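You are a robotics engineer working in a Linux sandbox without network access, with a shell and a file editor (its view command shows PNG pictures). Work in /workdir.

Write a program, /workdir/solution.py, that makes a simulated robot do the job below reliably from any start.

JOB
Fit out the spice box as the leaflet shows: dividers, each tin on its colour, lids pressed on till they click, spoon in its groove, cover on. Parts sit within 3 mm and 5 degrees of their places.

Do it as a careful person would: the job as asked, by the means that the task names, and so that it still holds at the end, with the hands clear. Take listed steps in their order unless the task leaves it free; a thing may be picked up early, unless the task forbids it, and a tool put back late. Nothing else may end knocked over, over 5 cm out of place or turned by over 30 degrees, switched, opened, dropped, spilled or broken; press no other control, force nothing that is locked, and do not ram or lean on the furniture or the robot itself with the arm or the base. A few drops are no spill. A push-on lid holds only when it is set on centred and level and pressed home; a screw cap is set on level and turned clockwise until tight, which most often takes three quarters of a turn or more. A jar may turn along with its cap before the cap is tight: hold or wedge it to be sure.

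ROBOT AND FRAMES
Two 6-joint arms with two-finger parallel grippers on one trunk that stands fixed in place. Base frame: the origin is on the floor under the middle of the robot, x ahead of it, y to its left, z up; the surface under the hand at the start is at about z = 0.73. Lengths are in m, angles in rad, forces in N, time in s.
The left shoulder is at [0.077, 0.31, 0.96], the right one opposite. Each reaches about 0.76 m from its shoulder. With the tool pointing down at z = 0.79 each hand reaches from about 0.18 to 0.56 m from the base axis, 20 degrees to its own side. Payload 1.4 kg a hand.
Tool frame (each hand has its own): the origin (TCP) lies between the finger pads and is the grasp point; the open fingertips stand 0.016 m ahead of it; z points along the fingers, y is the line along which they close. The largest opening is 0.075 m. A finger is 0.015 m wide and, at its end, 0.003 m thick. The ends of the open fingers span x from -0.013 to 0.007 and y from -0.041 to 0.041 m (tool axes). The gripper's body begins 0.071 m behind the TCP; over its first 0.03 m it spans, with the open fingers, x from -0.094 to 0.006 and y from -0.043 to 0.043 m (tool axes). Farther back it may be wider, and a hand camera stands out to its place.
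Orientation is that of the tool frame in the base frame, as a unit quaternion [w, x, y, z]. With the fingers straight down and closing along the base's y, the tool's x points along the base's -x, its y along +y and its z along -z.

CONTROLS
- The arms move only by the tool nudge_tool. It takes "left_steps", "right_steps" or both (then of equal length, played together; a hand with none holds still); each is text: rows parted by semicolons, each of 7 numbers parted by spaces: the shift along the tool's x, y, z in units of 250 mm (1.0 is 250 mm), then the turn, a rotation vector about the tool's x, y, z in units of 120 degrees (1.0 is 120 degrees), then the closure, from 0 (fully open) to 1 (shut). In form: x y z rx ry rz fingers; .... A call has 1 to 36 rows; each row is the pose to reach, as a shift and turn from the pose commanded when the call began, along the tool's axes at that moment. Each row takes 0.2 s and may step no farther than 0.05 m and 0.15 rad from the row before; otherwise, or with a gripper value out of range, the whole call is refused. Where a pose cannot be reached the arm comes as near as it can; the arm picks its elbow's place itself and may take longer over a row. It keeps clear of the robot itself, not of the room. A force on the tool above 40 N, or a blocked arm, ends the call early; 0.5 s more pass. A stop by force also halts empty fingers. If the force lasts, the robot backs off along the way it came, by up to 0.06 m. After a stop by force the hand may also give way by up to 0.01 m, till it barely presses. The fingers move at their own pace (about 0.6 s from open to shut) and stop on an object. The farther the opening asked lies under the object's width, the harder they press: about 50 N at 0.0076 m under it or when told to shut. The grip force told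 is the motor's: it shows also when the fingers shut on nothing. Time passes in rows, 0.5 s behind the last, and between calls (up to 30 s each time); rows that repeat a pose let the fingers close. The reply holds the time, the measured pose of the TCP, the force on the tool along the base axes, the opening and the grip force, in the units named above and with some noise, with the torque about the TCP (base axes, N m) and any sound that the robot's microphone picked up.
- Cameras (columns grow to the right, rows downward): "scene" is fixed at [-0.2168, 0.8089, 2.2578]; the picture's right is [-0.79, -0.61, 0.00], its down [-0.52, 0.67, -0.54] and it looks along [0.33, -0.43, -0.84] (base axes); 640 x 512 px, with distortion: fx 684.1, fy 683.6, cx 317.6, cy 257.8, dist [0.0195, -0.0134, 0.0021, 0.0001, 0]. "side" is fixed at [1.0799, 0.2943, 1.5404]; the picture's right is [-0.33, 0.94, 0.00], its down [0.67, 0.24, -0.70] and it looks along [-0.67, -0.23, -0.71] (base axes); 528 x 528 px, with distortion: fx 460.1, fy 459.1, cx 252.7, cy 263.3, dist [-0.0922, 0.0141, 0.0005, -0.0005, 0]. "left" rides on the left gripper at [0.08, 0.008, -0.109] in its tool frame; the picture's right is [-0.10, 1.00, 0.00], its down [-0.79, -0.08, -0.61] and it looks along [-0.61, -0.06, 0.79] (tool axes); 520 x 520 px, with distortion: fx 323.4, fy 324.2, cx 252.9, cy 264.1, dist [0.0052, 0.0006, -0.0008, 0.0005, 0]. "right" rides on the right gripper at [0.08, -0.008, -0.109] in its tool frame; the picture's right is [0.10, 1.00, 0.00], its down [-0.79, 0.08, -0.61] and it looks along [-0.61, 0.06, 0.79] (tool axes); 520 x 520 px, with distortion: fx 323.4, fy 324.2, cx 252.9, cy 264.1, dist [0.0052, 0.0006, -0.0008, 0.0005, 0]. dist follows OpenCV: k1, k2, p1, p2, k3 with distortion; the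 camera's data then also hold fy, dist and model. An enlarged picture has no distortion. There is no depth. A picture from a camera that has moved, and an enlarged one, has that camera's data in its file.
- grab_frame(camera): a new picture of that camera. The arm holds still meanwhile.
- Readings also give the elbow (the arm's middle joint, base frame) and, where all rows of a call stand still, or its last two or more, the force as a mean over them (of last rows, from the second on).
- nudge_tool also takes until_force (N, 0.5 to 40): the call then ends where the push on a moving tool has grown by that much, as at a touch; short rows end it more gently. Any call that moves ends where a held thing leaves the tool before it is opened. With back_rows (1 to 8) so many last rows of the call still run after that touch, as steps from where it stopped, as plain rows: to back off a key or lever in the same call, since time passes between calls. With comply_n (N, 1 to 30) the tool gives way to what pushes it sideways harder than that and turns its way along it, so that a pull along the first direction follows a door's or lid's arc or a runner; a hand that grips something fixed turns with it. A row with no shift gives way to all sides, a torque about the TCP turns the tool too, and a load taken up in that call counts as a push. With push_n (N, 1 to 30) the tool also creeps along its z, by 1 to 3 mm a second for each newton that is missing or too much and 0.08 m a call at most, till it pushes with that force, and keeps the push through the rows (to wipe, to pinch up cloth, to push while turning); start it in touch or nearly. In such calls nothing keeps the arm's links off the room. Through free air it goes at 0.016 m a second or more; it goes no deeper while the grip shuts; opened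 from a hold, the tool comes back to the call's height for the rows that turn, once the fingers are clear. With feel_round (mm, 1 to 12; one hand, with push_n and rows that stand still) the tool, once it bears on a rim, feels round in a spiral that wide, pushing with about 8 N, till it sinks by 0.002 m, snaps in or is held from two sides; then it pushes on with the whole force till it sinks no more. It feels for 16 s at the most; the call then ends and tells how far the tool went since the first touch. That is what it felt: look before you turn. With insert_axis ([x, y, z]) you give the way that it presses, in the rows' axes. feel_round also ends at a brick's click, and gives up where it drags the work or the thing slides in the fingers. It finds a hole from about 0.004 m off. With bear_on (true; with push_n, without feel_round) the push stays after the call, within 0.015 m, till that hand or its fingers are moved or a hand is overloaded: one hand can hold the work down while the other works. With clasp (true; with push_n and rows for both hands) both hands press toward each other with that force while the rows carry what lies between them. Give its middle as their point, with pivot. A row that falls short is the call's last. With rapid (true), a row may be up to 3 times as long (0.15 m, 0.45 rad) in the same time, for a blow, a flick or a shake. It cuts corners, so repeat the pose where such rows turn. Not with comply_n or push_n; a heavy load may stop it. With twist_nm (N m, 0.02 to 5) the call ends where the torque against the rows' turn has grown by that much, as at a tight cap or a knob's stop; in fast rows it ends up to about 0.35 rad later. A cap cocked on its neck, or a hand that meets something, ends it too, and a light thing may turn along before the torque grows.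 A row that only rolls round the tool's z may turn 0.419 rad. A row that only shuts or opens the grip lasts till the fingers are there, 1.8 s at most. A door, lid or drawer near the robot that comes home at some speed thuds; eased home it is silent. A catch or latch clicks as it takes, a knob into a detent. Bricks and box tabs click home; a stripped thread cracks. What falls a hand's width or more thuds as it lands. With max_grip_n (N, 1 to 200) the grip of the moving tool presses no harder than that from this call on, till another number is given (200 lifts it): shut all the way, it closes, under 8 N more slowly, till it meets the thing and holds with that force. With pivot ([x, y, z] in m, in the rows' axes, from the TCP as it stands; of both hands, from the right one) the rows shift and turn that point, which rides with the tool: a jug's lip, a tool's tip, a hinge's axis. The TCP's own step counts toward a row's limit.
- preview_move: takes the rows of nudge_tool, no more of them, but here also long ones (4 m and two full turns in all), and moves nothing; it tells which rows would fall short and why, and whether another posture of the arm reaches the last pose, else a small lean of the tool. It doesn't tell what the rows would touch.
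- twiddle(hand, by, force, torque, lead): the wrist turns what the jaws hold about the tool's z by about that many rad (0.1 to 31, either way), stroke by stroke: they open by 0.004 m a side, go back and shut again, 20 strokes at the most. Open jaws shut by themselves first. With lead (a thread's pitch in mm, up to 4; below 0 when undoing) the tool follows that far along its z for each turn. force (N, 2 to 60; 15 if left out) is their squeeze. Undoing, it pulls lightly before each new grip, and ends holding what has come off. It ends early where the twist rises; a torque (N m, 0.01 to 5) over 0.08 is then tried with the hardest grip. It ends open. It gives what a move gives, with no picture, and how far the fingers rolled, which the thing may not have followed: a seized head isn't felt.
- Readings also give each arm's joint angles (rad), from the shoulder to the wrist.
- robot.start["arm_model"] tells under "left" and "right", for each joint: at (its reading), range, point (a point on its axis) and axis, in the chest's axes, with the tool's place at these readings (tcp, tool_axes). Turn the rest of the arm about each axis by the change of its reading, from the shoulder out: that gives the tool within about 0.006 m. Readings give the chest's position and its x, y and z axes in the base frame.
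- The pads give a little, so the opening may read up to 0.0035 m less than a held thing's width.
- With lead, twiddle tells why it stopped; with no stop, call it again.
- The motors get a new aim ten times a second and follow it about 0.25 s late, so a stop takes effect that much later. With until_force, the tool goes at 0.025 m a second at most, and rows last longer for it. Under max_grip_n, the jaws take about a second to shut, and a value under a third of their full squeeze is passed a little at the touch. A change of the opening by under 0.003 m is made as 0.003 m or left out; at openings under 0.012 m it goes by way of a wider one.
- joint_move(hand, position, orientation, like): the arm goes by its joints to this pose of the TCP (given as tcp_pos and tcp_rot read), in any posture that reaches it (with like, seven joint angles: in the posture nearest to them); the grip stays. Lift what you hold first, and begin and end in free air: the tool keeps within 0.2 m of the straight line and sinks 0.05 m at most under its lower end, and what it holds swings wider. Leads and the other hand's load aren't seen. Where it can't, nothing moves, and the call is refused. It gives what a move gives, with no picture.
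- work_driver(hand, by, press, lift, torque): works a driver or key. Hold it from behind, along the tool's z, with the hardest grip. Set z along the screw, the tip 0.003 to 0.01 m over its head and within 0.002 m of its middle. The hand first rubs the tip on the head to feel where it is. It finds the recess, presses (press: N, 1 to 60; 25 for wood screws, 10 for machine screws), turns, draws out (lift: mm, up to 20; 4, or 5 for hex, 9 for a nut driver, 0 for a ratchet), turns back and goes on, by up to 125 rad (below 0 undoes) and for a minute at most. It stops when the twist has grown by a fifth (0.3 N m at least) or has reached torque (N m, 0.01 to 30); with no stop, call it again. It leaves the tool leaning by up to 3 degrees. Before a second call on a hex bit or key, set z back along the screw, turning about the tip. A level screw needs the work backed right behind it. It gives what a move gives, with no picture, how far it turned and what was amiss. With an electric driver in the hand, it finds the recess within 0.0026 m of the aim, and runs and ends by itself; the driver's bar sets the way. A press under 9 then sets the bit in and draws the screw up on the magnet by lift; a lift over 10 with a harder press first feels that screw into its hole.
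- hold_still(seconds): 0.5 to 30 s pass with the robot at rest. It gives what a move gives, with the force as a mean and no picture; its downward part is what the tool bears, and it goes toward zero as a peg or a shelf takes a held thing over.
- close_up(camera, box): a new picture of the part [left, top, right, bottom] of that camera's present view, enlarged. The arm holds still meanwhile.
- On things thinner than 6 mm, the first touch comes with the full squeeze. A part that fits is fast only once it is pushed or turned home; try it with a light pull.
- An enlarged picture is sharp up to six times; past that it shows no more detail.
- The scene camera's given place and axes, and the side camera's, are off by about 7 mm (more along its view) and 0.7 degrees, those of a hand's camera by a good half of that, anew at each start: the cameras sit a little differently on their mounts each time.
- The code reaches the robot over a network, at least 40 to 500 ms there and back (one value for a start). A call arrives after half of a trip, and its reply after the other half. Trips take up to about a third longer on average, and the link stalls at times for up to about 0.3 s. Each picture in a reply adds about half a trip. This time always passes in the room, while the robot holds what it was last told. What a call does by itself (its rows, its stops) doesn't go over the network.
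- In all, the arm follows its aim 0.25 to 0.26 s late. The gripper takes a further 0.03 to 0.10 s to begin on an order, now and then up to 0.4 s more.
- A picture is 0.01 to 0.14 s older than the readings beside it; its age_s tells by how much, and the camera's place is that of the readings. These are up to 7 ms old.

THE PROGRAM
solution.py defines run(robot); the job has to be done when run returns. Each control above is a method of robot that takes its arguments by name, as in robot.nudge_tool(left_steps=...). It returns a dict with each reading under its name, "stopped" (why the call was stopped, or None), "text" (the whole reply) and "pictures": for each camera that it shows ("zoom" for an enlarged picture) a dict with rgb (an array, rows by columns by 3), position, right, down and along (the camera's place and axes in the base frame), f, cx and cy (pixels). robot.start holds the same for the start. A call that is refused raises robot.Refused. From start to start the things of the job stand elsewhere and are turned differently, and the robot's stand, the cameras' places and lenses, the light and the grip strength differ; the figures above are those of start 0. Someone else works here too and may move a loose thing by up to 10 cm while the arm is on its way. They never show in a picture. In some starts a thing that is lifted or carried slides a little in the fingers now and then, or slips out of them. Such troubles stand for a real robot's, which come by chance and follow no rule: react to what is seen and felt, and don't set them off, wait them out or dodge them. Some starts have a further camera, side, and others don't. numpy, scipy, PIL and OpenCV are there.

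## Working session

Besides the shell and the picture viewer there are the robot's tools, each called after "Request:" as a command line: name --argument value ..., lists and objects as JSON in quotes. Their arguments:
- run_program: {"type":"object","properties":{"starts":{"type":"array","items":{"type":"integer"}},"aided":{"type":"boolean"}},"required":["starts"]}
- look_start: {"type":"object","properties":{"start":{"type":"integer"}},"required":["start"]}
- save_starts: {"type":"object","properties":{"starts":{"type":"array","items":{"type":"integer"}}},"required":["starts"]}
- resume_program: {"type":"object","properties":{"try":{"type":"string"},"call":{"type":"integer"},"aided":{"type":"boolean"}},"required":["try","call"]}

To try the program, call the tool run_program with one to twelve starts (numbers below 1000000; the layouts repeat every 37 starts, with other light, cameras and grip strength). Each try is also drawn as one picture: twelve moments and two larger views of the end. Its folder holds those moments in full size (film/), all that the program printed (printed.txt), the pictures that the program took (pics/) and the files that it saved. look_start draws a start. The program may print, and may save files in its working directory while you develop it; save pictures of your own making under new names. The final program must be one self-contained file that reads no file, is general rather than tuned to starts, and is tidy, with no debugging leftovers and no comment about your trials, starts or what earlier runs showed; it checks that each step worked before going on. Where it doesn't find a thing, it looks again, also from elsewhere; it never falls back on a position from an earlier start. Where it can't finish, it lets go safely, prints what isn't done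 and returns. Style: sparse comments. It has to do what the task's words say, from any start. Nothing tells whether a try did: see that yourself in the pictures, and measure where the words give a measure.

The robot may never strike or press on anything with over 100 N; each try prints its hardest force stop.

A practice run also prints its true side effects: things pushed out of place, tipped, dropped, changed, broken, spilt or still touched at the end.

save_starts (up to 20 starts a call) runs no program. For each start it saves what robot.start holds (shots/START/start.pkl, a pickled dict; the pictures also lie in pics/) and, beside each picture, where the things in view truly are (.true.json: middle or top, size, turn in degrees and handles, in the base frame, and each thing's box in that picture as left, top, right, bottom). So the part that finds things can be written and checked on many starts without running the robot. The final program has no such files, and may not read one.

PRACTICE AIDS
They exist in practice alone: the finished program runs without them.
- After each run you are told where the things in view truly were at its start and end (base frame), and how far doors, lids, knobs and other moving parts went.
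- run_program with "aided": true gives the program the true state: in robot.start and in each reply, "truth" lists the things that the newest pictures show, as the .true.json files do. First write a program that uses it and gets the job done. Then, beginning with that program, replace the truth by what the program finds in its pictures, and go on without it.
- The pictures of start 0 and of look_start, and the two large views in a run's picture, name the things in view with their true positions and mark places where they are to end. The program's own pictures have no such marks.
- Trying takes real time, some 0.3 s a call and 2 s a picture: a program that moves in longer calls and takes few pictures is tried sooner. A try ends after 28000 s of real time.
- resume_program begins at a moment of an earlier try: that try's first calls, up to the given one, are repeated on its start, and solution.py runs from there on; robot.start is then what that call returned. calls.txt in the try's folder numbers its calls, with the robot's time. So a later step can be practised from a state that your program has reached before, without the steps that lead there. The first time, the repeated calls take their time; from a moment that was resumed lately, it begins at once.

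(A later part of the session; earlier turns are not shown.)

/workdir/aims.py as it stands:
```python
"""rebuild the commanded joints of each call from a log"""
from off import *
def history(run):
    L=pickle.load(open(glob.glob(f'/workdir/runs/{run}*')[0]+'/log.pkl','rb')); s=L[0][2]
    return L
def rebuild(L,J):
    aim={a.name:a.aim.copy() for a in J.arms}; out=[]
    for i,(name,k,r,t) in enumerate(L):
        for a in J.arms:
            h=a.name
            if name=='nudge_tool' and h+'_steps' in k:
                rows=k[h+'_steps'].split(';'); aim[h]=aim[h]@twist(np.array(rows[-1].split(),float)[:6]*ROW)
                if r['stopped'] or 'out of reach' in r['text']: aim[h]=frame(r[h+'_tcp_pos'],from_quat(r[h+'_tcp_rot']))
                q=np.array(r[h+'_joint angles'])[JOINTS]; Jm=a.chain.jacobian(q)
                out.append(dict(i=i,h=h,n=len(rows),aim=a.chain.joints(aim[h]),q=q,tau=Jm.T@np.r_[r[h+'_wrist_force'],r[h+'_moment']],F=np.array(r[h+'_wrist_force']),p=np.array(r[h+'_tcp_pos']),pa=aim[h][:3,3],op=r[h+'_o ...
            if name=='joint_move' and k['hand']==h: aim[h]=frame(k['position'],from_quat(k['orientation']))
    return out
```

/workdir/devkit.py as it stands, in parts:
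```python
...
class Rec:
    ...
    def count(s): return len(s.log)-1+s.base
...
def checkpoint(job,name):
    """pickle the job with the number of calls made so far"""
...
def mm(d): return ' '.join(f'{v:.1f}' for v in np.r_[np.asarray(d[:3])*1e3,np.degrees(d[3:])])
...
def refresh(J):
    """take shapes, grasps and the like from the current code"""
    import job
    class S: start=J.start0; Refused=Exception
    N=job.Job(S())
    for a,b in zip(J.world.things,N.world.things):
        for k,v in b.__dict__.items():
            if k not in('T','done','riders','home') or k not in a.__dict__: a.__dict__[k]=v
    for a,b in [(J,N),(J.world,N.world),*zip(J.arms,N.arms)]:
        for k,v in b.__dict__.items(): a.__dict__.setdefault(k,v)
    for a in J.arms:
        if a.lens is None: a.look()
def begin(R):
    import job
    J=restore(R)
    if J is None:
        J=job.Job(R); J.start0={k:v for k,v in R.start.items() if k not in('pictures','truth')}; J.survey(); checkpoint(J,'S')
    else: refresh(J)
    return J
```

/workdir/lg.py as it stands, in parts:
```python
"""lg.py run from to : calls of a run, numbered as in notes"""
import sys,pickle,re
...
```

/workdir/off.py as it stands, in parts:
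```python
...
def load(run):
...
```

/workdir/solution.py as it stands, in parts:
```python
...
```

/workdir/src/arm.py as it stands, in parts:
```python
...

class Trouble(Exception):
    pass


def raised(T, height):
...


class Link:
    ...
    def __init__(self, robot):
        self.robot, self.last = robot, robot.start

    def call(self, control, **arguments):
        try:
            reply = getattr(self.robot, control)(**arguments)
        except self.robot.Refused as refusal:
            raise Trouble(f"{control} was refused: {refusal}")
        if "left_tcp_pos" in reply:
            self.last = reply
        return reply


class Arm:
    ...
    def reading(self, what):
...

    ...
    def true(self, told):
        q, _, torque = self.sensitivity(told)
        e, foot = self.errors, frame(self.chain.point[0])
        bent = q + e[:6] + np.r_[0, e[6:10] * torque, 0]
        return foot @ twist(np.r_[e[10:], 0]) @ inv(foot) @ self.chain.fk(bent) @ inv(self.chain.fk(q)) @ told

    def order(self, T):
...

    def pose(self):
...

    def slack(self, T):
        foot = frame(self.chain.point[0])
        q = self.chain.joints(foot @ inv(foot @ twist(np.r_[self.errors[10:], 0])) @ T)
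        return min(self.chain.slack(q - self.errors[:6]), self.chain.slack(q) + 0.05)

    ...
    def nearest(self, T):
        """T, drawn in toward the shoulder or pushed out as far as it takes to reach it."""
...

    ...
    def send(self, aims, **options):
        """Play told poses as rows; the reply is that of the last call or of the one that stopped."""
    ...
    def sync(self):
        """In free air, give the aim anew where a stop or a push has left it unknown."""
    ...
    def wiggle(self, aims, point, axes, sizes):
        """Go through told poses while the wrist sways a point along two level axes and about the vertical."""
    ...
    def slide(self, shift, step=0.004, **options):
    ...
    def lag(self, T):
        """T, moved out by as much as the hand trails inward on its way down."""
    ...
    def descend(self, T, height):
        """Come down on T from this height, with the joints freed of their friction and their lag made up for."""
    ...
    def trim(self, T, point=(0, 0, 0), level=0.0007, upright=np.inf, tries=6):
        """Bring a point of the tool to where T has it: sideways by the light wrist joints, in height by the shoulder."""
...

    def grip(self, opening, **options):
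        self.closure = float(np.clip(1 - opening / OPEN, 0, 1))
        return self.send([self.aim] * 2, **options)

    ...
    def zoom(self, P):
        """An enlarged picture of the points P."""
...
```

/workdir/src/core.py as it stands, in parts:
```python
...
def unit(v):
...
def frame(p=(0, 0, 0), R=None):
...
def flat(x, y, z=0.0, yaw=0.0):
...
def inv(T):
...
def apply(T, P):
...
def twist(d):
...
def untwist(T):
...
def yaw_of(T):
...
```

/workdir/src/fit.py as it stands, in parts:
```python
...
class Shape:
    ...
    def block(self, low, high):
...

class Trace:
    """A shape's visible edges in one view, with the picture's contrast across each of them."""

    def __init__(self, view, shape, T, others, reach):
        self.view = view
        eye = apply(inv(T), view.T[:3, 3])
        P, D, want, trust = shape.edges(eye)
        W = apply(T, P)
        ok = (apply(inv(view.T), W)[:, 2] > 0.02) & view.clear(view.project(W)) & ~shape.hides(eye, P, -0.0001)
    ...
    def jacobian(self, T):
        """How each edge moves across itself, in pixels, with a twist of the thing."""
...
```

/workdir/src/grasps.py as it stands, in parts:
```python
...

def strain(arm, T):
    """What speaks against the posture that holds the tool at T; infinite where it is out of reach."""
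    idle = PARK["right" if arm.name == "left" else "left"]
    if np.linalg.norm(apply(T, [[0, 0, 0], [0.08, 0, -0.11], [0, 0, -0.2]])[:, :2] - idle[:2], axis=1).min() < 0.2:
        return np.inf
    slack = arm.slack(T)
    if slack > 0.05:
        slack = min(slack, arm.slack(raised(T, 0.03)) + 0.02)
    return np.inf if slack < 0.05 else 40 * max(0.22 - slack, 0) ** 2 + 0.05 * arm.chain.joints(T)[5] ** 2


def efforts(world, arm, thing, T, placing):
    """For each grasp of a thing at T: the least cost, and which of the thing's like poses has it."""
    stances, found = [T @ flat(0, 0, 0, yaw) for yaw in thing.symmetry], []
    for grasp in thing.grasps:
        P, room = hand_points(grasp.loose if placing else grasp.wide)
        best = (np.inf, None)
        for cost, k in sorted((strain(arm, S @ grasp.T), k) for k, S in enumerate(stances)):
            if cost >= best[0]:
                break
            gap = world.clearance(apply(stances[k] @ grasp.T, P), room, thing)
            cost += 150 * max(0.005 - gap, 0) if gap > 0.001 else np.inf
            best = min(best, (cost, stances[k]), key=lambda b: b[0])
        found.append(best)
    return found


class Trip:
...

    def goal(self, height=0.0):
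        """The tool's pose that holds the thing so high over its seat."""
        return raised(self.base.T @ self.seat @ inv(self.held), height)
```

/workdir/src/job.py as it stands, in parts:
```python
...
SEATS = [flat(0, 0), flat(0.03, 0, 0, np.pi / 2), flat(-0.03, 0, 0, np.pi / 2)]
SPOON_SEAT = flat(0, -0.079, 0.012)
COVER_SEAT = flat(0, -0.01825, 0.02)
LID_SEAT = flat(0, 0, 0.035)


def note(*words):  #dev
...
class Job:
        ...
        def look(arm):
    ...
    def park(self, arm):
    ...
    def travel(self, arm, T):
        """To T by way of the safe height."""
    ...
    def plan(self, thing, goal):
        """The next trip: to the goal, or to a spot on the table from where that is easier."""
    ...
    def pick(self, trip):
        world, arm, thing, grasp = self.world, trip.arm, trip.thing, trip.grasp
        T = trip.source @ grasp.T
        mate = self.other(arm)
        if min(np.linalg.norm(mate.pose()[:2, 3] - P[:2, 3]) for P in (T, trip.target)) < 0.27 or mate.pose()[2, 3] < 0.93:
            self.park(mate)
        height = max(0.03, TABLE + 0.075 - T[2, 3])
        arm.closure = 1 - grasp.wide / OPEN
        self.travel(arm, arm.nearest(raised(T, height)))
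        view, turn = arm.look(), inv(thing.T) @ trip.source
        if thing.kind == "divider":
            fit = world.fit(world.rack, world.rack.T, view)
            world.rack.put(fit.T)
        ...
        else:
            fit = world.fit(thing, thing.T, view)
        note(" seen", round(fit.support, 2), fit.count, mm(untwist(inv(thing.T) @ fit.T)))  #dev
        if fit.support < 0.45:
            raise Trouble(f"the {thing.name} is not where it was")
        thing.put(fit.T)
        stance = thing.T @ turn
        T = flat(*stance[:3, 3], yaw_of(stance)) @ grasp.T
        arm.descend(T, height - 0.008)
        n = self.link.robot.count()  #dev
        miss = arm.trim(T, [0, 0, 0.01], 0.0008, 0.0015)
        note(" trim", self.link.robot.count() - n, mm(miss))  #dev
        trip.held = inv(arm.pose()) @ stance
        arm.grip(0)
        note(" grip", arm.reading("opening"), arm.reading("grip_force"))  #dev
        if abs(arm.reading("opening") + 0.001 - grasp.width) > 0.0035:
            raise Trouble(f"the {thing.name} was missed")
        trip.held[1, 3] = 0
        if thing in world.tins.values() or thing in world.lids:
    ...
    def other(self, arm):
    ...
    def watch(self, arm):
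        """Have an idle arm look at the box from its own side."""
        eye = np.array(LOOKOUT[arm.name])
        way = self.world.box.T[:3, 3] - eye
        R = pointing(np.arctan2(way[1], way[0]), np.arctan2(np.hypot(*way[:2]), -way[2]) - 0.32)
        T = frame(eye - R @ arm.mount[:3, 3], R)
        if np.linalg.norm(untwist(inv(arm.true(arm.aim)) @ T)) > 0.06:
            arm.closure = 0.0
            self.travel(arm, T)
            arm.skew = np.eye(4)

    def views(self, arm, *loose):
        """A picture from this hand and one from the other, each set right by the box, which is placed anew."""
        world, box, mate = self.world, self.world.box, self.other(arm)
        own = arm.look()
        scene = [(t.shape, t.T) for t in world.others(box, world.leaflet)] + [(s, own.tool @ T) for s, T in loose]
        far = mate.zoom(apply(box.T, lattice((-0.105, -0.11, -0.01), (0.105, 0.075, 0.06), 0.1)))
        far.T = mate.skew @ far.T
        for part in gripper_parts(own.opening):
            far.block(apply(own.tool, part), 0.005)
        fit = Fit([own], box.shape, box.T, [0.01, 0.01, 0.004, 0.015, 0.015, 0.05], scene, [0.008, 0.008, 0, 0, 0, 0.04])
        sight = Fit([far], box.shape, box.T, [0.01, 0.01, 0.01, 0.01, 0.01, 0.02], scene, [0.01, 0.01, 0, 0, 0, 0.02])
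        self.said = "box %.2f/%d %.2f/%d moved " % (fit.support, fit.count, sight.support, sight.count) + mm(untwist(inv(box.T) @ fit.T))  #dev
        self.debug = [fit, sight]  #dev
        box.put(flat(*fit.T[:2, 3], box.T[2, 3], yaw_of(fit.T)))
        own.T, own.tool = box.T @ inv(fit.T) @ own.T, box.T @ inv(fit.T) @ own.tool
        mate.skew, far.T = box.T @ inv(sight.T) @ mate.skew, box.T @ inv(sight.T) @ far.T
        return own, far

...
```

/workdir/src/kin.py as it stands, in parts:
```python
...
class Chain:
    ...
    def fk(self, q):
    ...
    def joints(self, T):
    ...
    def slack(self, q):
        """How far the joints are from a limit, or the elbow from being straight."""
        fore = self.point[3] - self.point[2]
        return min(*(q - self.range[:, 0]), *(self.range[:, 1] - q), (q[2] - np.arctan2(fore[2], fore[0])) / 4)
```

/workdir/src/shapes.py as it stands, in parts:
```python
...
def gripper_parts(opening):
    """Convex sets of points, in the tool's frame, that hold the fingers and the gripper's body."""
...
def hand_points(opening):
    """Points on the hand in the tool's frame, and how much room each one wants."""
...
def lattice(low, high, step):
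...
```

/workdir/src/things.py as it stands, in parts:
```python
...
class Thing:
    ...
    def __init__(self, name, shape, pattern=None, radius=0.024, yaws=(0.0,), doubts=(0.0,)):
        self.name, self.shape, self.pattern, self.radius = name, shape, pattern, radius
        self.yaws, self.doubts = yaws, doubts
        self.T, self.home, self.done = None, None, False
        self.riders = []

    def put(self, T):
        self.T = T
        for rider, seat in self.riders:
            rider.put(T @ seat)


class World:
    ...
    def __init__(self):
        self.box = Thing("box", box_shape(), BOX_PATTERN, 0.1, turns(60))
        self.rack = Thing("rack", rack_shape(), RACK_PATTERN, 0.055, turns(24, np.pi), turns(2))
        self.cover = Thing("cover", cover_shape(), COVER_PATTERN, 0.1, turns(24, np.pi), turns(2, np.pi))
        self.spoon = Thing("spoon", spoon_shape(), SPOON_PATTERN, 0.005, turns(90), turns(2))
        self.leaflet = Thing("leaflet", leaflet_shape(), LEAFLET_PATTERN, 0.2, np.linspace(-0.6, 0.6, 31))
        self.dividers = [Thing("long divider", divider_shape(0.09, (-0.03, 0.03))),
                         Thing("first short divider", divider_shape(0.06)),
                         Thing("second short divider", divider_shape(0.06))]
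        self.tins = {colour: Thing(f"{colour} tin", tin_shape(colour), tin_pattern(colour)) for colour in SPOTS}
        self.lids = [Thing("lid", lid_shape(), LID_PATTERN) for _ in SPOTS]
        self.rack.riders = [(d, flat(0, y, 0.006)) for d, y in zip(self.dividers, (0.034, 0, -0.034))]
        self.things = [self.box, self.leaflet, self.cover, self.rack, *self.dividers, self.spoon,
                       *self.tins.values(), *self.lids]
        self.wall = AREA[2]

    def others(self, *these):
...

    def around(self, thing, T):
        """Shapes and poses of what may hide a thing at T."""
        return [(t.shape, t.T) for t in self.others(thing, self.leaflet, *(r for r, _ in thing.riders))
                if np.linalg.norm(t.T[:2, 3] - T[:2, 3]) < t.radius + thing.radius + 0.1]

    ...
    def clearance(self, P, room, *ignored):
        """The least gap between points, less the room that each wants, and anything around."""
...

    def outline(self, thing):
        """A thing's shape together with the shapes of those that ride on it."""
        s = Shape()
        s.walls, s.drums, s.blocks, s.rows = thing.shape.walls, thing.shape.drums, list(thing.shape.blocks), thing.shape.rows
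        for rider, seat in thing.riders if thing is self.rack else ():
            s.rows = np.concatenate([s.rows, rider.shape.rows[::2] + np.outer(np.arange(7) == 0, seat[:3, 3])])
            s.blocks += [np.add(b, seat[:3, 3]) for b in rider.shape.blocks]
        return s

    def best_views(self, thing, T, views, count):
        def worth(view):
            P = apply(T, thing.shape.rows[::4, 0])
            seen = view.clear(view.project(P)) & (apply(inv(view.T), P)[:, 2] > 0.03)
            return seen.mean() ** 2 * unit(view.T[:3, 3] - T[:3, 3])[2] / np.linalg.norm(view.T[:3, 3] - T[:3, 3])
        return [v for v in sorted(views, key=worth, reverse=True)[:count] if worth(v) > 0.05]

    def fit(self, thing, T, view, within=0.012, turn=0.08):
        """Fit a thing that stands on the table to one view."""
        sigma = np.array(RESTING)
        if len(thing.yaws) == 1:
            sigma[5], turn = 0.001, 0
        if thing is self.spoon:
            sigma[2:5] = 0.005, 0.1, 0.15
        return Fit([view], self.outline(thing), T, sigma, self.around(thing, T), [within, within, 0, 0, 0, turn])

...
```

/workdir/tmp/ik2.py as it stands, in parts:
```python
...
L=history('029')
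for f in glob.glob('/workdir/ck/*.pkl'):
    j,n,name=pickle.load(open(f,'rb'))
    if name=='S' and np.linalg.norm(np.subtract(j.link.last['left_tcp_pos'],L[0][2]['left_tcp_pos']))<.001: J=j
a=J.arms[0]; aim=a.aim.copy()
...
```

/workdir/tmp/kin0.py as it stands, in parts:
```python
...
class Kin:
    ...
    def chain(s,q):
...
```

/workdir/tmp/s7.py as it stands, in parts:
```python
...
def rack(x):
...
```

```bash
cd /workdir && cat > tmp/kp2.py <<'E'
from aims import *
np.set_printoptions(precision=3,suppress=True,linewidth=190)
rows=[]
for run in('025','026'):
    L=history(run)
    for f in glob.glob('/workdir/ck/*.pkl'):
        j,n,name=pickle.load(open(f,'rb'))
        if np.linalg.norm(np.subtract(j.link.last['left_tcp_pos'],L[0][2]['left_tcp_pos']))<.001 and abs(j.link.last['t']-L[0][2]['t'])<1: J=j
    for h in rebuild(L,J):
        a=J.arms[h['h']=='right']; Jm=a.chain.jacobian(h['q']); r=L[h['i']][2]
        if r['stopped']: continue
        rows.append(np.r_[np.degrees(h['q']-h['aim']),Jm[:3].T@h['F'],Jm[3:].T@r[h['h']+'_moment'],h['F'][2]])
R=np.array(rows); print(len(R))
for j in range(6):
    A=np.column_stack([R[:,6+j],R[:,12+j],np.ones(len(R))]); c,*_=np.linalg.lstsq(A,R[:,j],rcond=None)
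    print(j,c,'res %.2f of %.2f'%(np.std(R[:,j]-A@c),np.std(R[:,j])),'stdF %.2f stdM %.3f'%(R[:,6+j].std(),R[:,12+j].std()))
print(R[R[:,-1]>12][:,[3,9,15,4,10,16,18]])
E
./py tmp/kp2.py
```

```text
353
0 [-0.036  0.511 -0.069] res 0.18 of 0.18 stdF 0.30 stdM 0.047
1 [ 0.133 -0.367 -0.048] res 0.37 of 0.56 stdF 3.02 stdM 0.073
2 [ 0.005 -1.459  0.163] res 0.65 of 0.66 stdF 1.94 stdM 0.073
3 [ 0.173  6.863 -0.083] res 0.58 of 0.76 stdF 1.07 stdM 0.073
4 [0.649 3.332 0.013] res 0.30 of 0.38 stdF 0.11 stdM 0.073
5 [-0.061  6.459 -0.009] res 0.29 of 0.41 stdF 0.07 stdM 0.046
[[ 1.761 -0.888  0.228  0.163  0.099  0.107 12.8  ]
 [ 1.582 -0.904  0.246  0.277 -0.214  0.185 19.2  ]
 [ 1.723  0.062  0.242  0.449 -0.126  0.249 20.9  ]
 [ 2.183 -0.258  0.251  0.564  0.015  0.319 27.2  ]
 [ 2.906 -0.102  0.197  0.564 -0.223  0.32  30.   ]
 [ 3.262 -0.453  0.201  0.564 -0.283  0.43  34.8  ]
 [ 0.655 -0.806  0.213 -0.414  0.113 -0.094 20.   ]
 [ 1.151 -0.414  0.214 -0.414  0.059 -0.048 26.3  ]
 [ 1.519  0.405  0.15  -0.528  0.024 -0.078 28.9  ]
 [ 2.103  0.12   0.203 -0.528 -0.022 -0.073 34.5  ]
 [ 1.621  1.289  0.07   0.096 -0.029  0.022 16.   ]
 [ 2.204 -0.348  0.137  0.096  0.016  0.049 24.   ]
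 [ 2.763  0.195  0.073  0.096  0.015 -0.008 28.2  ]
 [ 3.242  0.164  0.104  0.096 -0.066 -0.008 29.8  ]
 [ 0.182 -0.844  0.184  0.452 -0.052  0.159 12.5  ]
 [ 0.009 -1.393  0.167  0.452 -0.158  0.24  17.5  ]
 [ 0.554 -0.399  0.219  0.452 -0.125  0.315 20.7  ]
 [ 0.386 -0.056  0.21   0.452 -0.355  0.372 24.8  ]
 [ 0.136 -0.435  0.285  0.165 -0.411  0.457 28.9  ]
 [ 0.262  0.114  0.238  0.165 -0.45   0.412 29.1  ]]
```

```bash
cd /workdir && cp -r src src_v1 && python - <<'E'
import re
def sub(f,a,b,n=1):
    s=open(f).read(); assert a in s,(f,a); open(f,'w').write(s.replace(a,b,n))
sub('src/fit.py','''class Trace:''','''class Group:
    """Shapes that keep their poses to each other."""

    def __init__(self, parts):
        self.parts = parts

    def edges(self, eye):
        found = []
        for shape, T in self.parts:
            P, D, want, trust = shape.edges(apply(inv(T), eye))
            found.append((apply(T, P), D @ T[:3, :3].T, want, trust))
        return [np.concatenate(c) for c in zip(*found)]

    def hides(self, eye, P, grow=0.0):
        return np.any([shape.hides(apply(inv(T), eye), apply(inv(T), P), grow) for shape, T in self.parts], 0)


class Trace:''')
s=open('src/things.py').read()
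a=s.index('    def outline(self, thing):'); b=s.index('    def best_views')
s=s[:a]+s[b:]
s=s.replace('''        self.riders = []

    def put(self, T):
        self.T = T
        for rider, seat in self.riders:
            rider.put(T @ seat)
''','''        self.riders = {}

    def put(self, T):
        self.T = T
        for rider, seat in self.riders.items():
            rider.put(T @ seat)

    def carry(self, rider, T):
        self.riders[rider] = inv(self.T) @ T
        rider.put(T)

    def load(self, *without):
        """This thing and all that it carries."""
        return [self] + [t for rider in self.riders if rider not in without for t in rider.load()]

    def outline(self, *without):
        def parts(thing, T):
            return [(thing.shape, T)] + [p for r, seat in thing.riders.items() if r not in without for p in parts(r, T @ seat)]
        return Group(parts(self, np.eye(4)))
''')
s=s.replace("[(d, flat(0, y, 0.006)) for d, y in zip(self.dividers, (0.034, 0, -0.034))]","{d: flat(0, y, 0.006) for d, y in zip(self.dividers, (0.034, 0, -0.034))}")
s=s.replace("self.others(thing, self.leaflet, *(r for r, _ in thing.riders))","self.others(self.leaflet, *thing.load())")
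s=s.replace("self.outline(thing)","thing.outline()")
open('src/things.py','w').write(s)
sub('src/arm.py','''        return foot @ twist(np.r_[e[10:], 0]) @ inv(foot) @ self.chain.fk(bent) @ inv(self.chain.fk(q)) @ told''',
'''        mounting = self.skew @ foot @ twist(np.r_[e[10:], 0]) @ inv(foot)
        return mounting @ self.chain.fk(bent) @ inv(self.chain.fk(q)) @ told''')
sub('src/arm.py','''

class Trouble''','''
# How far each joint gives under a torque, per N m.
GIVE = np.radians([0.125, 0.175, 0.255, 6.0, 6.4, 5.7])


class Trouble''')
sub('src/arm.py','''        self.robot, self.last = robot, robot.start
''','''        self.robot, self.last, self.sounds = robot, robot.start, ""
''')
sub('src/arm.py','''            self.last = reply
''','''            self.last = reply
        self.sounds += str(reply.get("heard") or "")
''')
sub('src/arm.py','''    def grip(self''','''    def pressing(self, aim, point, force):
        """The aim that makes a point of the tool, at rest under this aim, press straight down with this force."""
        q = self.chain.joints(aim)
        J = self.chain.jacobian(q)
        return self.chain.fk(q - GIVE * force * (J[2] + np.cross(J[3:].T, aim[:3, :3] @ point)[:, 2]))

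    def grip(self''')
sub('src/kin.py','''        fore = self.point[3] - self.point[2]
        return min(*(q - self.range[:, 0]), *(self.range[:, 1] - q), (q[2] - np.arctan2(fore[2], fore[0])) / 4)''','''        return min(*(q - self.range[:, 0]), *(self.range[:, 1] - q), self.bend(q) / 4)

    def bend(self, q):
        fore = self.point[3] - self.point[2]
        return q[2] - np.arctan2(fore[2], fore[0])''')
sub('src/arm.py','''    def slack(self, T):
        foot = frame(self.chain.point[0])
        q = self.chain.joints(foot @ inv(foot @ twist(np.r_[self.errors[10:], 0])) @ T)
''','''    def posture(self, T):
        foot = frame(self.chain.point[0])
        return self.chain.joints(foot @ inv(foot @ twist(np.r_[self.errors[10:], 0])) @ T)

    def slack(self, T):
        q = self.posture(T)
''')
sub('src/grasps.py','def strain(arm, T):','def strain(arm, T, care):')
sub('src/grasps.py','''    return np.inf if slack < 0.05 else 40 * max(0.22 - slack, 0) ** 2 + 0.05 * arm.chain.joints(T)[5] ** 2''',
'''    if slack < 0.05:
        return np.inf
    q = arm.posture(T)
    stretch = 1 / np.sin(np.clip(arm.chain.bend(q), 0.3, np.pi / 2)) - 1
    return 30 * max(0.2 - slack, 0) ** 2 + 0.05 * q[5] ** 2 + care * stretch ** 2''')
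sub('src/grasps.py','strain(arm, S @ grasp.T)','strain(arm, S @ grasp.T, 2.0 if placing else 0.5)')
E
grep -n "heard" -r runs/026*/notes.txt | head -5; grep -n "riders" src/*.py
```

```text
148:  push None [('t', 911.6), ('heard', 'snap')]
src/job.py:167:        world.rack.riders = [r for r in world.rack.riders if r[0] is not thing]
src/job.py:273:        trip.base.riders.append((trip.thing, trip.seat @ offset))
src/things.py:18:        self.riders = {}
src/things.py:22:        for rider, seat in self.riders.items():
src/things.py:26:        self.riders[rider] = inv(self.T) @ T
src/things.py:31:        return [self] + [t for rider in self.riders if rider not in without for t in rider.load()]
src/things.py:35:            return [(thing.shape, T)] + [p for r, seat in thing.riders.items() if r not in without for p in parts(r, T @ seat)]
src/things.py:53:        self.rack.riders = {d: flat(0, y, 0.006) for d, y in zip(self.dividers, (0.034, 0, -0.034))}
```

```bash
cd /workdir && python - <<'E'
s=open('src/job.py').read()
a=s.index('    def views(self, arm, *loose):')
s=s[:a]+'''    def views(self, trip, anew=False):
        """A picture from the working hand and one from the other, each set right by the box.

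        At first the working hand tells where the box stands; after that the still one tells how it moves.
        """
        world, box, arm = self.world, self.world.box, trip.arm
        own = arm.look()
        far = self.other(arm).zoom(apply(box.T, lattice((-0.105, -0.11, -0.01), (0.105, 0.075, 0.06), 0.1)))
        for part in gripper_parts(own.opening):
            far.block(apply(own.tool, part), 0.005)
        self.said, self.debug = "", []  #dev

        def sight(view, sigma, search):
            scene = world.scene(*box.load(trip.tin))
            if trip.thing.T is None and trip.holding:
                scene.append((trip.thing.shape, own.tool @ trip.held))
            fit = Fit([view], box.outline(trip.tin), box.T, sigma, scene, search)
            self.said += " %.2f/%d " % (fit.support, fit.count) + mm(untwist(inv(box.T) @ fit.T))  #dev
            self.debug.append(fit)  #dev
            return fit

        def correct(view, fit, lasting=True):
            shift = box.T @ inv(fit.T)
            view.T, view.tool = shift @ view.T, shift @ view.tool
            if lasting:
                view.arm.skew = shift @ view.arm.skew

        if anew:
            fit = sight(own, [0.01, 0.01, 0.004, 0.012, 0.012, 0.05], [0.01, 0.01, 0, 0, 0, 0.05])
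        else:
            fit = sight(far, [0.004, 0.004, 0.0004, 0.003, 0.003, 0.03], [0.006, 0.006, 0, 0, 0, 0.04])
        if fit.support < 0.3:
            raise Trouble("the box is not where it was")
        box.put(flat(*fit.T[:2, 3], box.T[2, 3], yaw_of(fit.T)))
        correct(own if anew else far, fit, anew)
        if anew:
            correct(far, sight(far, [0.01, 0.01, 0.01, 0.01, 0.01, 0.02], [0.012, 0.012, 0, 0, 0, 0.02]))
        else:
            correct(own, sight(own, [0.001, 0.001, 0.0015, 0.003, 0.003, 0.003], [0.003, 0.003, 0.003, 0, 0, 0]))
        trip.views = own, far
        return own, far

    def observe(self, trip, anew=False):
        """The held thing's pose from its seat."""
        world, thing = self.world, trip.thing
        views = self.views(trip, anew)
        tool = inv(trip.held)
        pinch = flat(*apply(tool, [0, 0, 0.005]), np.arctan2(-tool[0, 1], tool[1, 1]))
        fit = Fit(views, thing.shape, views[0].tool @ trip.held, [0.004, 0.0006, 0.004, 0.006, 0.06, 0.005],
                  world.scene(), [0.003, 0, 0.005, 0, 0.08, 0], (0.002, 0.0012, 0.0008), 0.03, pinch)
        trip.held = inv(views[0].tool) @ fit.T
        X = inv(world.box.T @ trip.seat) @ fit.T
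        self.debug.append(fit)  #dev
        note("  obs", mm(untwist(X)), "| %.2f/%d" % (fit.support, fit.count), mm(untwist(trip.grasp.T @ trip.held)), "|" + self.said, "| F", trip.arm.reading("wrist_force")[2], "c", self.link.robot.count())  #dev
        return X

    def bring(self, thing, seat, tin=None):
        """Carry a thing to its seat in the box."""
        box = self.world.box
        while True:
            trip = self.plan(thing, box.T @ seat)
            note(thing.name, trip.arm.name, "final" if trip.final else "relay", "cost %.2f lean %.0f" % (trip.cost, np.degrees(trip.grasp.lean)), "bend %.2f %.2f" % tuple(trip.arm.chain.bend(trip.arm.posture(T @ trip.grasp.T)) for T in (trip.source, trip.target)), "t", self.link.last["t"], "call", self.link.robot.count())  #dev
            trip.base, trip.seat, trip.tin = box, inv(box.T) @ trip.target, tin
            self.pick(trip)
            if trip.final:
                break
            self.put_down(trip)
        getattr(self, "set_" + thing.kind)(trip)
        thing.done = True

    def hover(self, trip, height):
        self.travel(trip.arm, trip.arm.nearest(trip.goal(height)))
        self.watch(self.other(trip.arm))
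        return self.observe(trip, True)

    def centre(self, trip, height, level=0.0012, offset=np.eye(4)):
        """Come down to this height over the seat and line the thing up there."""
        arm = trip.arm
        T = trip.goal(height - 0.003, offset)
        arm.descend(T, np.clip(arm.true(arm.aim)[2, 3] - T[2, 3] - 0.005, 0.002, 0.02))
        X = self.observe(trip)
        n = self.link.robot.count()  #dev
        miss = arm.trim(trip.goal(X[2, 3], offset), trip.held[:3, 3], level, tries=4)
        note("  trim", self.link.robot.count() - n, mm(miss))  #dev
        return X[2, 3]

    def let_go(self, trip, height=0.035):
        arm, thing = trip.arm, trip.thing
        T = arm.pose()
        thing.put(T @ trip.held)
        trip.holding = False
        for opening in trip.grasp.loose + np.array([0.01, 0.005, 0]):
            P, room = hand_points(round(opening, 4))
            if self.world.clearance(apply(T, P), room, thing) > 0.0025:
                break
        arm.grip(opening)
        arm.slide(UP * height, 0.006)
        arm.sync()

    def put_down(self, trip):
        arm, thing = trip.arm, trip.thing
        goal = trip.target @ inv(trip.held)
        self.travel(arm, arm.nearest(raised(goal, 0.055)))
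        arm.descend(raised(goal, -0.004), 0.03)
        self.let_go(trip)
        thing.put(flat(*thing.T[:2, 3], TABLE, yaw_of(thing.T)))

    def check(self, trip):
        """Where a thing has come to rest, from its seat."""
        world, thing = self.world, trip.thing
        guess = inv(world.box.T) @ thing.T
        views = self.views(trip)
        fit = Fit(views, thing.shape, world.box.T @ guess,
                  [0.005, 0.005, 0.005, 0.03, 0.03, 0.05 if len(thing.symmetry) < 3 else 0.001],
                  world.scene(thing), [0.004, 0.004, 0.004, 0, 0, 0], (0.002, 0.0012, 0.0008), 0.03)
        X = inv(world.box.T @ trip.seat) @ fit.T
        self.debug.append(fit)  #dev
        note("  rests", mm(untwist(X)), "| %.2f/%d" % (fit.support, fit.count), "|" + self.said, "c", self.link.robot.count())  #dev
        return X

    def fix(self, trip, offset):
        box = self.world.box
        (trip.tin or box).carry(trip.thing, box.T @ trip.seat @ offset)

    def set_divider(self, trip):
        arm, half, bias = trip.arm, trip.thing.half, np.zeros(3)
        self.hover(trip, 0.05)
        arm.descend(trip.goal(0.031), 0.012)
        for step in range(14):
            X = self.observe(trip)
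            target, foot = trip.base.T @ trip.seat, trip.held[:3, 3]
            ends = X[2, 3] + half * X[2, 0] * np.array([-1, 1])
            if ends.max() < 0.0012:
                break
            if ends.max() < 0.0268:
                way = untwist(inv(arm.aim) @ arm.order(trip.goal(max(X[2, 3] - 0.012, -0.005))))
                arm.wiggle([arm.aim @ twist(way * min(1, k / 9)) for k in range(1, 13)], foot, target, [0.002, 0.002, 0.012])
                continue
            bias -= 0.6 * np.r_[X[:2, 3], yaw_of(X)]
            pitch = np.clip(untwist(X)[4], -0.02, 0.02) * (ends.min() < 0.0265)
            T = target @ flat(*bias[:2], 0.029 - half * abs(pitch), bias[2]) @ frame(R=rot([0, pitch, 0])) @ inv(trip.held)
            arm.wiggle([arm.order(raised(arm.lag(T), -0.007 * min(1, k / 24))) for k in range(1, 31)],
                       foot, target, [0.0025, 0.005, 0.026])
        else:
            raise Trouble(f"the {trip.thing.name} does not go into its slots")
        self.let_go(trip, 0.045)
        self.check(trip)
        self.fix(trip, np.eye(4))

    def settle(self, trip, within=0.0014):
        """Hold the thing just over its seat, or on it, as near the middle as the arm can."""
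        arm = trip.arm
        for attempt in range(6):
            X = self.observe(trip)
            if X[2, 3] < 0.002 and np.hypot(*X[:2, 3]) < within + 0.0002 * attempt:
                break
            if X[2, 3] < 0.0002:
                arm.slide(UP * 0.004, 0.002)
            n = self.link.robot.count()  #dev
            miss = arm.trim(trip.goal(0.0008), trip.held[:3, 3], 0.0009, 0.001)
            note("  trim", self.link.robot.count() - n, mm(miss))  #dev

    def set_tin(self, trip):
        self.hover(trip, 0.06)
        self.centre(trip, 0.034, 0.0015)
        trip.arm.slide(UP * (trip.goal(0.002)[2, 3] - trip.arm.pose()[2, 3]), 0.003)
        self.settle(trip)
        self.let_go(trip, 0.04)
        self.fix(trip, flat(*self.check(trip)[:2, 3]))

    def find_tin(self, trip):
        """Place anew the tin that a lid is meant for; returns where it stands from the lid's seat."""
        world, tin = self.world, trip.tin
        scene = world.scene(*tin.load())
        if trip.holding:
            scene.append((trip.thing.shape, trip.views[0].tool @ trip.held))
        fit = Fit(trip.views, tin.shape, tin.T, [0.002, 0.002, 0.001, 0.002, 0.002, 0.001], scene,
                  [0.003, 0.003, 0, 0, 0, 0], (0.002, 0.0012, 0.0008), 0.03)
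        if fit.count > 15:
            world.box.carry(tin, frame(np.r_[fit.T[:2, 3], tin.T[2, 3]], tin.T[:3, :3]))
        offset = apply(inv(world.box.T @ trip.seat), tin.T[:3, 3])[:2]
        note("   tin %.2f/%d" % (fit.support, fit.count), offset * 1000, "z %.1f" % ((fit.T[2, 3] - tin.T[2, 3]) * 1000))  #dev
        return offset

    def sway(self, trip, start, end, rows, sizes):
        """Move the held thing as from one pose to another, both from its seat, while the wrist sways it."""
        arm, seat = trip.arm, self.world.box.T @ trip.seat
        way = untwist(inv(arm.aim) @ arm.order(seat @ end @ inv(seat @ start) @ arm.true(arm.aim)))
        arm.wiggle([arm.aim @ twist(way * min(1, k / (rows - 4))) for k in range(1, rows + 1)],
                   trip.held[:3, 3], seat, sizes)

    def set_lid(self, trip):
        arm = trip.arm
        self.hover(trip, 0.04)
        inward = (self.world.box.T @ trip.seat)[:2, :2].T @ unit(arm.chain.base - trip.target[:2, 3])
        tilt = frame(R=rot(0.07 * np.cross(UP, np.r_[inward, 0])))
        for attempt in range(5):
            tin = self.find_tin(trip)
            hook = flat(*(tin + 0.0012 * inward)) @ tilt
            height = self.centre(trip, 0.012, 0.001, hook)
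            self.sway(trip, raised(hook, height), raised(hook, 0.0035), 28, [0.004, 0.004, 0])
            X = self.observe(trip)
            if X[2, 3] < 0.0058:
                break
            arm.slide(UP * 0.016)
            self.observe(trip)
        else:
            raise Trouble("the lid does not go onto its tin")
        self.find_tin(trip)  #dev
        self.sway(trip, X, flat(0, 0, -0.0005), 16, [0.004, 0.004, 0])
        self.observe(trip)
        self.find_tin(trip)  #dev
        rest, self.link.sounds, last = arm.aim, "", 0
        for force in (8, 16, 22, 26, 30, 34):
            arm.send([arm.pressing(rest, trip.held[:3, 3], f) for f in np.arange(last, force, 1.5) + 1.5])
            note("  push", force, arm.reading("wrist_force"), self.link.sounds, np.degrees(np.array(arm.reading("joint angles"))[JOINTS] - arm.chain.joints(rest)))  #dev
            last = force
            if force in (16, 26): self.observe(trip)  #dev
            if self.link.sounds:
                break
        arm.send([arm.pressing(rest, trip.held[:3, 3], f) for f in np.arange(last, -1, -2)])
        self.observe(trip)
        self.let_go(trip)
        X = self.check(trip)
        self.find_tin(trip)
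        self.fix(trip, flat(*X[:2, 3]))

    def set_spoon(self, trip):
        self.hover(trip, 0.06)
        self.centre(trip, 0.02)
        for k in range(6):
            trip.arm.slide(-UP * 0.005)
            self.observe(trip)
            if trip.arm.reading("wrist_force")[2] > 6:
                break
        self.let_go(trip, 0.065)
        self.check(trip)

    def set_cover(self, trip):
        self.hover(trip, 0.05)
        height = self.centre(trip, 0.013)
        for k in range(3):
            self.sway(trip, flat(0, 0, 0.005), np.eye(4), 20, [0.004, 0.004, 0.02])
            self.observe(trip)
        self.let_go(trip, 0.04)
        self.check(trip)

    def steps(self):
        world = self.world
        for thing, seat in zip(world.dividers, SEATS):
            yield thing, seat
        for colour, thing in world.tins.items():
            yield thing, flat(*SPOTS[colour])
        for thing, (colour, tin) in zip(world.lids, world.tins.items()):
            yield thing, flat(*SPOTS[colour], 0.035), tin
        yield world.spoon, SPOON_SEAT
        yield world.cover, COVER_SEAT
'''
s=s.replace("LID_SEAT = flat(0, 0, 0.035)\n","")
s=s.replace('''        world.rack.riders = [r for r in world.rack.riders if r[0] is not thing]
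        thing.T = None
''','''        world.rack.riders.pop(thing, None)
        thing.T, trip.holding = None, True
''')
s=s.replace('''        T = trip.source @ grasp.T
        mate = self.other(arm)
''','''        T = trip.source @ grasp.T
        mate, arm.skew = self.other(arm), np.eye(4)
''')
s=s.replace('''            arm.closure = 0.0
            self.travel(arm, T)
            arm.skew = np.eye(4)
''','''            arm.closure, arm.skew = 0.0, np.eye(4)
            self.travel(arm, T)
''')
s=s.replace("        T = frame(eye - R @ arm.mount[:3, 3], R)\n        if np.linalg.norm(untwist(inv(arm.true(arm.aim)) @ T)) > 0.06:","        T = frame(eye - R @ arm.mount[:3, 3], R)\n        if np.linalg.norm(untwist(inv(arm.true(arm.aim)) @ T)) > 0.08:")
s=s.replace("miss = arm.trim(T, [0, 0, 0.01], 0.0008, 0.0015)","miss = arm.trim(T, [0, 0, 0.01], 0.0013, 0.0015)")
s=s.replace("arm.descend(T, height - 0.008)","arm.descend(raised(T, -0.002), height - 0.006)")
open('src/job.py','w').write(s)
def sub(f,a,b,n=1):
    s=open(f).read(); assert a in s,(f,a); open(f,'w').write(s.replace(a,b,n))
sub('src/things.py','''    def around(self''','''    def scene(self, *without):
        return [(t.shape, t.T) for t in self.others(self.leaflet, *without)]

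    def around(self''')
sub('src/grasps.py','''    def goal(self, height=0.0):
        """The tool's pose that holds the thing so high over its seat."""
        return raised(self.base.T @ self.seat @ inv(self.held), height)''','''    def goal(self, height=0.0, offset=np.eye(4)):
        """The tool's pose that holds the thing so high over its seat."""
        return raised(self.base.T @ self.seat @ offset @ inv(self.held), height)''')
sub('devkit.py',"    for a,b in [(J,N)","    for t in J.world.things:\n        if isinstance(t.riders,list): t.riders=dict(t.riders)\n    for a,b in [(J,N),(J.link,N.link)")
E
cat > pipeline.py <<'E'
import sys; sys.path.insert(0,'/workdir')
from devkit import *
from job import *
@harness
def run(R):
    J=begin(R)
    for i,step in enumerate(J.steps()):
        if not step[0].done:
            J.bring(*step); checkpoint(J,str(i))
    for a in J.arms: J.park(a)
E
cp pipeline.py solution.py; sed -i 's/s.last\[.text.\]=.click.\*(.push_n. in k)/s.last["heard"]="snap"/' dry.py; ./py dry.py 0 3
```

```text
0 lon:Lf0 fir:Lf15 sec:Lf15 red:Rr5 red:Lf25 yel:Lf20 gre:Lf20 blu:Lf15 bla:Rr5 bla:Lf10 pur:Rr5 pur:Lf10 lid:Rr0 lid:Lf25 lid:Lf30 lid:Lf20 lid:Rf30 lid:Rr5 lid:Lf0 lid:Rr35 lid:Lf0 spo:Lf0 cov:Lf0 46s
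3 lon:Lf0 fir:Lf10 sec:Lf5 red:Rf25 yel:Lf15 gre:Rr0 gre:Lf10 blu:Rf20 bla:Lf15 pur:Rr0 pur:Lf5 lid:Rf25 lid:Rr10 lid:Lf-5 lid:Rr5 lid:Lf0 lid:Rf25 lid:Rf30 lid:Rf35 spo:Rf20 cov:Lf10 56s
```

Request:
resume_program --try "026_start0" --call 378

```text
start 0: the program ran to its end; ended at 817 s after 59 calls; force stops 0; side effects: none; picture: runs/030_start0/film.png
truly, at the start (base frame, m): spice box middle [0.515, 0.132, 0.749], turned -97.0 degrees; long divider middle [0.387, 0.411, 0.749], turned -75.0 degrees; short divider middle [0.355, 0.402, 0.749], turned -75.0 degrees; short divider middle [0.322, 0.393, 0.749], turned -75.0 degrees; cardamom tin middle [0.441, -0.033, 0.751], turned -157.0 degrees; ginger tin middle [0.277, -0.081, 0.751], turned -19.0 degrees; cinnamon tin middle [0.477, -0.176, 0.751], turned -102.0 degrees; cloves tin middle [0.352, -0.193, 0.751], turned 137.0 degrees; pepper tin middle [0.421, -0.284, 0.751], turned -115.0 degrees; fennel tin middle [0.362, -0.037, 0.751], turned 23.0 degrees; steel spice spoon middle [0.339, 0.245, 0.733], turned 124.0 degrees; spice box cover middle [0.528, 0.37, 0.768], turned -88.0 degrees; tin lid middle [0.555, -0.028, 0.742], turned 154.0 degrees; tin lid middle [0.39, -0.114, 0.742], turned -167.0 degrees; tin lid middle [0.335, -0.327, 0.742], turned -169.0 degrees; tin lid middle [0.687, -0.237, 0.742], turned -78.0 degrees
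truly, at the end (base frame, m): spice box middle [0.515, 0.132, 0.749], turned -97.0 degrees; long divider middle [0.532, 0.13, 0.753], turned 83.0 degrees; short divider middle [0.529, 0.1, 0.753], turned 173.0 degrees; short divider middle [0.536, 0.16, 0.753], turned 173.0 degrees; cardamom tin middle [0.569, 0.185, 0.761], turned -164.0 degrees; ginger tin middle [0.562, 0.125, 0.761], turned 19.0 degrees; cinnamon tin middle [0.554, 0.067, 0.761], turned -81.0 degrees; cloves tin middle [0.508, 0.194, 0.761], turned 160.0 degrees; pepper tin middle [0.504, 0.134, 0.761], turned -48.0 degrees; fennel tin middle [0.498, 0.072, 0.761], turned 16.0 degrees; steel spice spoon middle [0.339, 0.245, 0.733], turned 124.0 degrees; spice box cover middle [0.528, 0.37, 0.768], turned -88.0 degrees; tin lid middle [0.621, -0.03, 0.742], turned 154.0 degrees; tin lid middle [0.39, -0.114, 0.742], turned -167.0 degrees; tin lid middle [0.554, 0.067, 0.787], turned -101.0 degrees; tin lid middle [0.687, -0.237, 0.742], turned -78.0 degrees
restored, off by 0.0004
9@430     ~~~~~~~^^^^^^^
  File "/workdir/src/job.py", line 246, in bring
    self.pick(trip)
    ~~~~~~~~~^^^^^^
  File "/workdir/src/job.py", line 162, in pick
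    raise Trouble(f"the {thing.name} was missed")
arm.Trouble: the lid was missed
```

```bash
cd /workdir; cat runs/030*/notes.txt | cut -c1-200 | head -90
```

```text
lid right relay cost 0.02 lean 0 bend 1.92 1.15 t 689.0 call 378
 seen 0.89 67 2.7 -0.7 1.6 -0.0 -0.0 0.0
 trim 1 -0.8 -0.6 0.2 -0.1
 grip 0.0135 49.9
lid left final cost 0.96 lean 25 bend 1.53 0.93 t 724.7 call 389
 seen 0.91 69 1.3 1.6 -0.4 -0.0 -0.0 0.0
 trim 0 -0.2 0.6 1.4 -0.0
 grip 0.0135 49.9
  obs -0.8 -0.3 40.2 0.2 0.8 -0.1 | 0.70/65 -2.4 0.1 1.6 0.0 0.2 -0.0 | 0.79/586 0.3 -2.2 -1.3 -0.0 -0.1 -0.4 0.59/717 -0.8 0.3 -1.7 -0.1 0.1 0.8 | F 1.5 c 399
   tin 0.71/172 [ 0.  -1.7] z -0.4
  obs 0.2 -4.1 10.2 -0.1 -4.4 -0.1 | 0.72/66 -1.3 0.2 1.3 0.2 -0.5 -0.0 | 0.58/702 -0.0 0.2 -0.1 -0.0 0.0 -0.0 0.71/537 -1.6 0.6 -0.6 -0.1 -0.1 0.2 | F 2.5 c 402
  trim 4 1.3 -1.3 3.8 0.1
  obs -2.1 -0.1 2.2 1.0 -4.2 0.3 | 0.74/67 -1.2 0.2 1.3 0.3 -0.9 -0.0 | 0.59/681 0.7 -0.0 -0.1 0.0 0.0 -0.0 0.68/558 0.8 -0.7 0.4 -0.0 0.1 -0.1 | F 1.1 c 409
   tin 0.62/34 [-3.2 -0.3] z 0.1
  obs 3.1 -0.7 0.9 0.3 -1.3 0.3 | 0.74/70 -0.9 0.2 1.3 0.3 -1.5 -0.0 | 0.58/710 0.2 0.0 -0.1 0.0 -0.0 -0.0 0.69/534 -1.6 0.3 -0.2 -0.0 -0.1 0.2 | F 1.8 c 412
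   tin 0.41/50 [-6.1 -0.8] z -0.8
  push 8 [2.8, -1.0, 12.4]  [ 0.1  0.1 -0.3 -0.1  0.2  0.1]
  push 16 [-0.5, 0.3, 17.8]  [ 0.1  0.3  0.1 -0.3  0.1  0.1]
  obs -1.8 -1.3 -0.3 0.2 0.5 0.2 | 0.53/48 -1.7 0.2 1.7 0.4 -0.9 -0.0 | 0.57/672 0.1 0.2 -0.2 -0.0 -0.0 -0.0 0.51/413 -1.1 -1.8 -3.4 -0.1 0.1 0.1 | F 17.8 c 416
  push 22 [-0.3, 0.0, 22.2]  [ 0.2  0.4  0.5 -0.1  0.1  0.1]
  push 26 [3.6, -3.4, 24.4]  [-0.1  0.7  0.7 -0.1 -0.1  0.1]
  obs -6.2 -2.7 -2.2 0.2 1.0 0.0 | 0.62/37 -1.5 0.2 1.8 0.4 -1.3 -0.0 | 0.57/666 0.1 0.0 -0.2 -0.0 -0.0 -0.0 0.46/385 -1.5 0.0 -4.5 -0.0 -0.0 0.1 | F 24.4 c 420
  push 30 [6.8, -3.3, 24.5]  [ 0.1  0.8  0.9 -0.  -0.1  0.1]
  push 34 [6.4, -2.7, 28.0]  [ 0.1  0.8  1.1  0.  -0.1  0.1]
  obs -3.4 -4.2 8.9 0.3 0.1 0.1 | 0.53/52 -3.0 0.4 2.7 0.5 -0.7 -0.0 | 0.57/681 -0.1 -0.1 -0.2 0.0 -0.0 -0.0 0.44/345 -0.8 2.8 0.5 -0.0 -0.0 0.0 | F 4.3 c 425
  rests -2.2 -4.5 10.5 0.3 -0.8 0.1 | 0.51/72 | 0.57/694 0.0 0.0 -0.2 -0.0 -0.0 0.0 0.43/338 0.3 0.7 -0.6 -0.0 0.1 -0.1 c 429
   tin 0.32/21 [-3.7 -2.7] z 0.5
lid left final cost 1.45 lean 30 bend 0.75 1.23 t 796.1 call 430
 seen 0.92 68 -2.1 1.8 -2.4 0.0 -0.0 0.0
 trim 2 0.7 -0.2 1.4 0.2
 grip 0.0 34.8
```

```bash
cd /workdir && ls runs/030*/pics | tail -32 | tr '\n' ' '; cat tmp/tile.py; ./py lg.py 030 413 440 | cut -c1-220
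```

```text
452_zoom.json 452_zoom.png 454_left.json 454_left.png 455_zoom.json 455_zoom.png 461_left.json 461_left.png 462_zoom.json 462_zoom.png 464_left.json 464_left.png 465_zoom.json 465_zoom.png 468_left.json 468_left.png 469_zoom.json 469_zoom.png 473_left.json 473_left.png 474_zoom.json 474_zoom.png 478_left.json 478_left.png 479_zoom.json 479_zoom.png 482_left.json 482_left.png 483_zoom.json 483_zoom.png 487_left.json 487_left.png import sys, cv2, numpy as np
out=sys.argv[1]; cols=int(sys.argv[2]); W=int(sys.argv[3]); fs=sys.argv[4:]
T=[]
for f in fs:
    im=cv2.imread(f); sc=W/max(im.shape[:2]); im=cv2.resize(im,None,fx=sc,fy=sc,interpolation=cv2.INTER_AREA if sc<1 else cv2.INTER_CUBIC)
    T.append((im,f))
H=max(t.shape[0] for t,_ in T)
U=[]
for im,f in T:
    t=np.zeros((H,W,3),np.uint8); t[:im.shape[0],:im.shape[1]]=im[:H,:W]
    cv2.putText(t,f.split('/')[-1][:-4],(3,15),0,0.5,(0,255,255),1); U.append(t)
while len(U)%cols: U.append(np.zeros((H,W,3),np.uint8))
cv2.imwrite(out,np.vstack([np.hstack(U[i:i+cols]) for i in range(0,len(U),cols)]))
413 nudge l 6 775.1 [0.5524, 0.0615, 0.8065] [2.8, -1.0, 12.4] 0.0135 
414 nudge l 6 777.1 [0.5501, 0.0623, 0.804] [-0.5, 0.3, 17.8] 0.0135 
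417 nudge l 4 779.7 [0.5472, 0.0628, 0.8001] [-0.3, 0.0, 22.2] 0.0135 
418 nudge l 3 781.1 [0.5462, 0.0641, 0.7973] [3.6, -3.4, 24.4] 0.0135 
421 nudge l 3 783.5 [0.5438, 0.0651, 0.7938] [6.8, -3.3, 24.5] 0.0135 
422 nudge l 3 784.9 [0.5425, 0.0656, 0.7926] [6.4, -2.7, 28.0] 0.0135 
423 nudge l 18 789.3 [0.5512, 0.0618, 0.8085] [5.7, -2.4, 4.3] 0.0135 
426 nudge l 2 791.8 [0.5521, 0.0604, 0.809] [-7.5, 3.4, 1.6] 0.0324 
427 nudge l 6 793.7 [0.5523, 0.061, 0.8369] [1.4, 0.3, -2.7] 0.0324 
430 hold_ l 1 796.1 [0.552, 0.0616, 0.8379] [3.6, -2.8, -1.5] 0.0324 
431 nudge r 15 805.0 [0.3037, -0.3099, 0.9966] [-2.1, -0.7, -1.8] 0.0751 
432 nudge l 10 807.8 [0.5497, -0.0352, 0.8191] [-3.0, 1.6, 1.1] 0.0324 
434 nudge l 19 812.8 [0.5494, -0.0326, 0.7648] [-7.0, 4.2, 1.9] 0.0324 
435 nudge l 2 813.9 [0.545, -0.0301, 0.7591] [6.6, -4.7, -2.5] 0.0324 
436 nudge l 2 815.1 [0.5483, -0.0326, 0.7654] [5.8, -3.9, -3.0] 0.0324 
437 nudge l 2 816.5 [0.5493, -0.0331, 0.7665] [3.5, -1.6, -1.8] 0.0 
```

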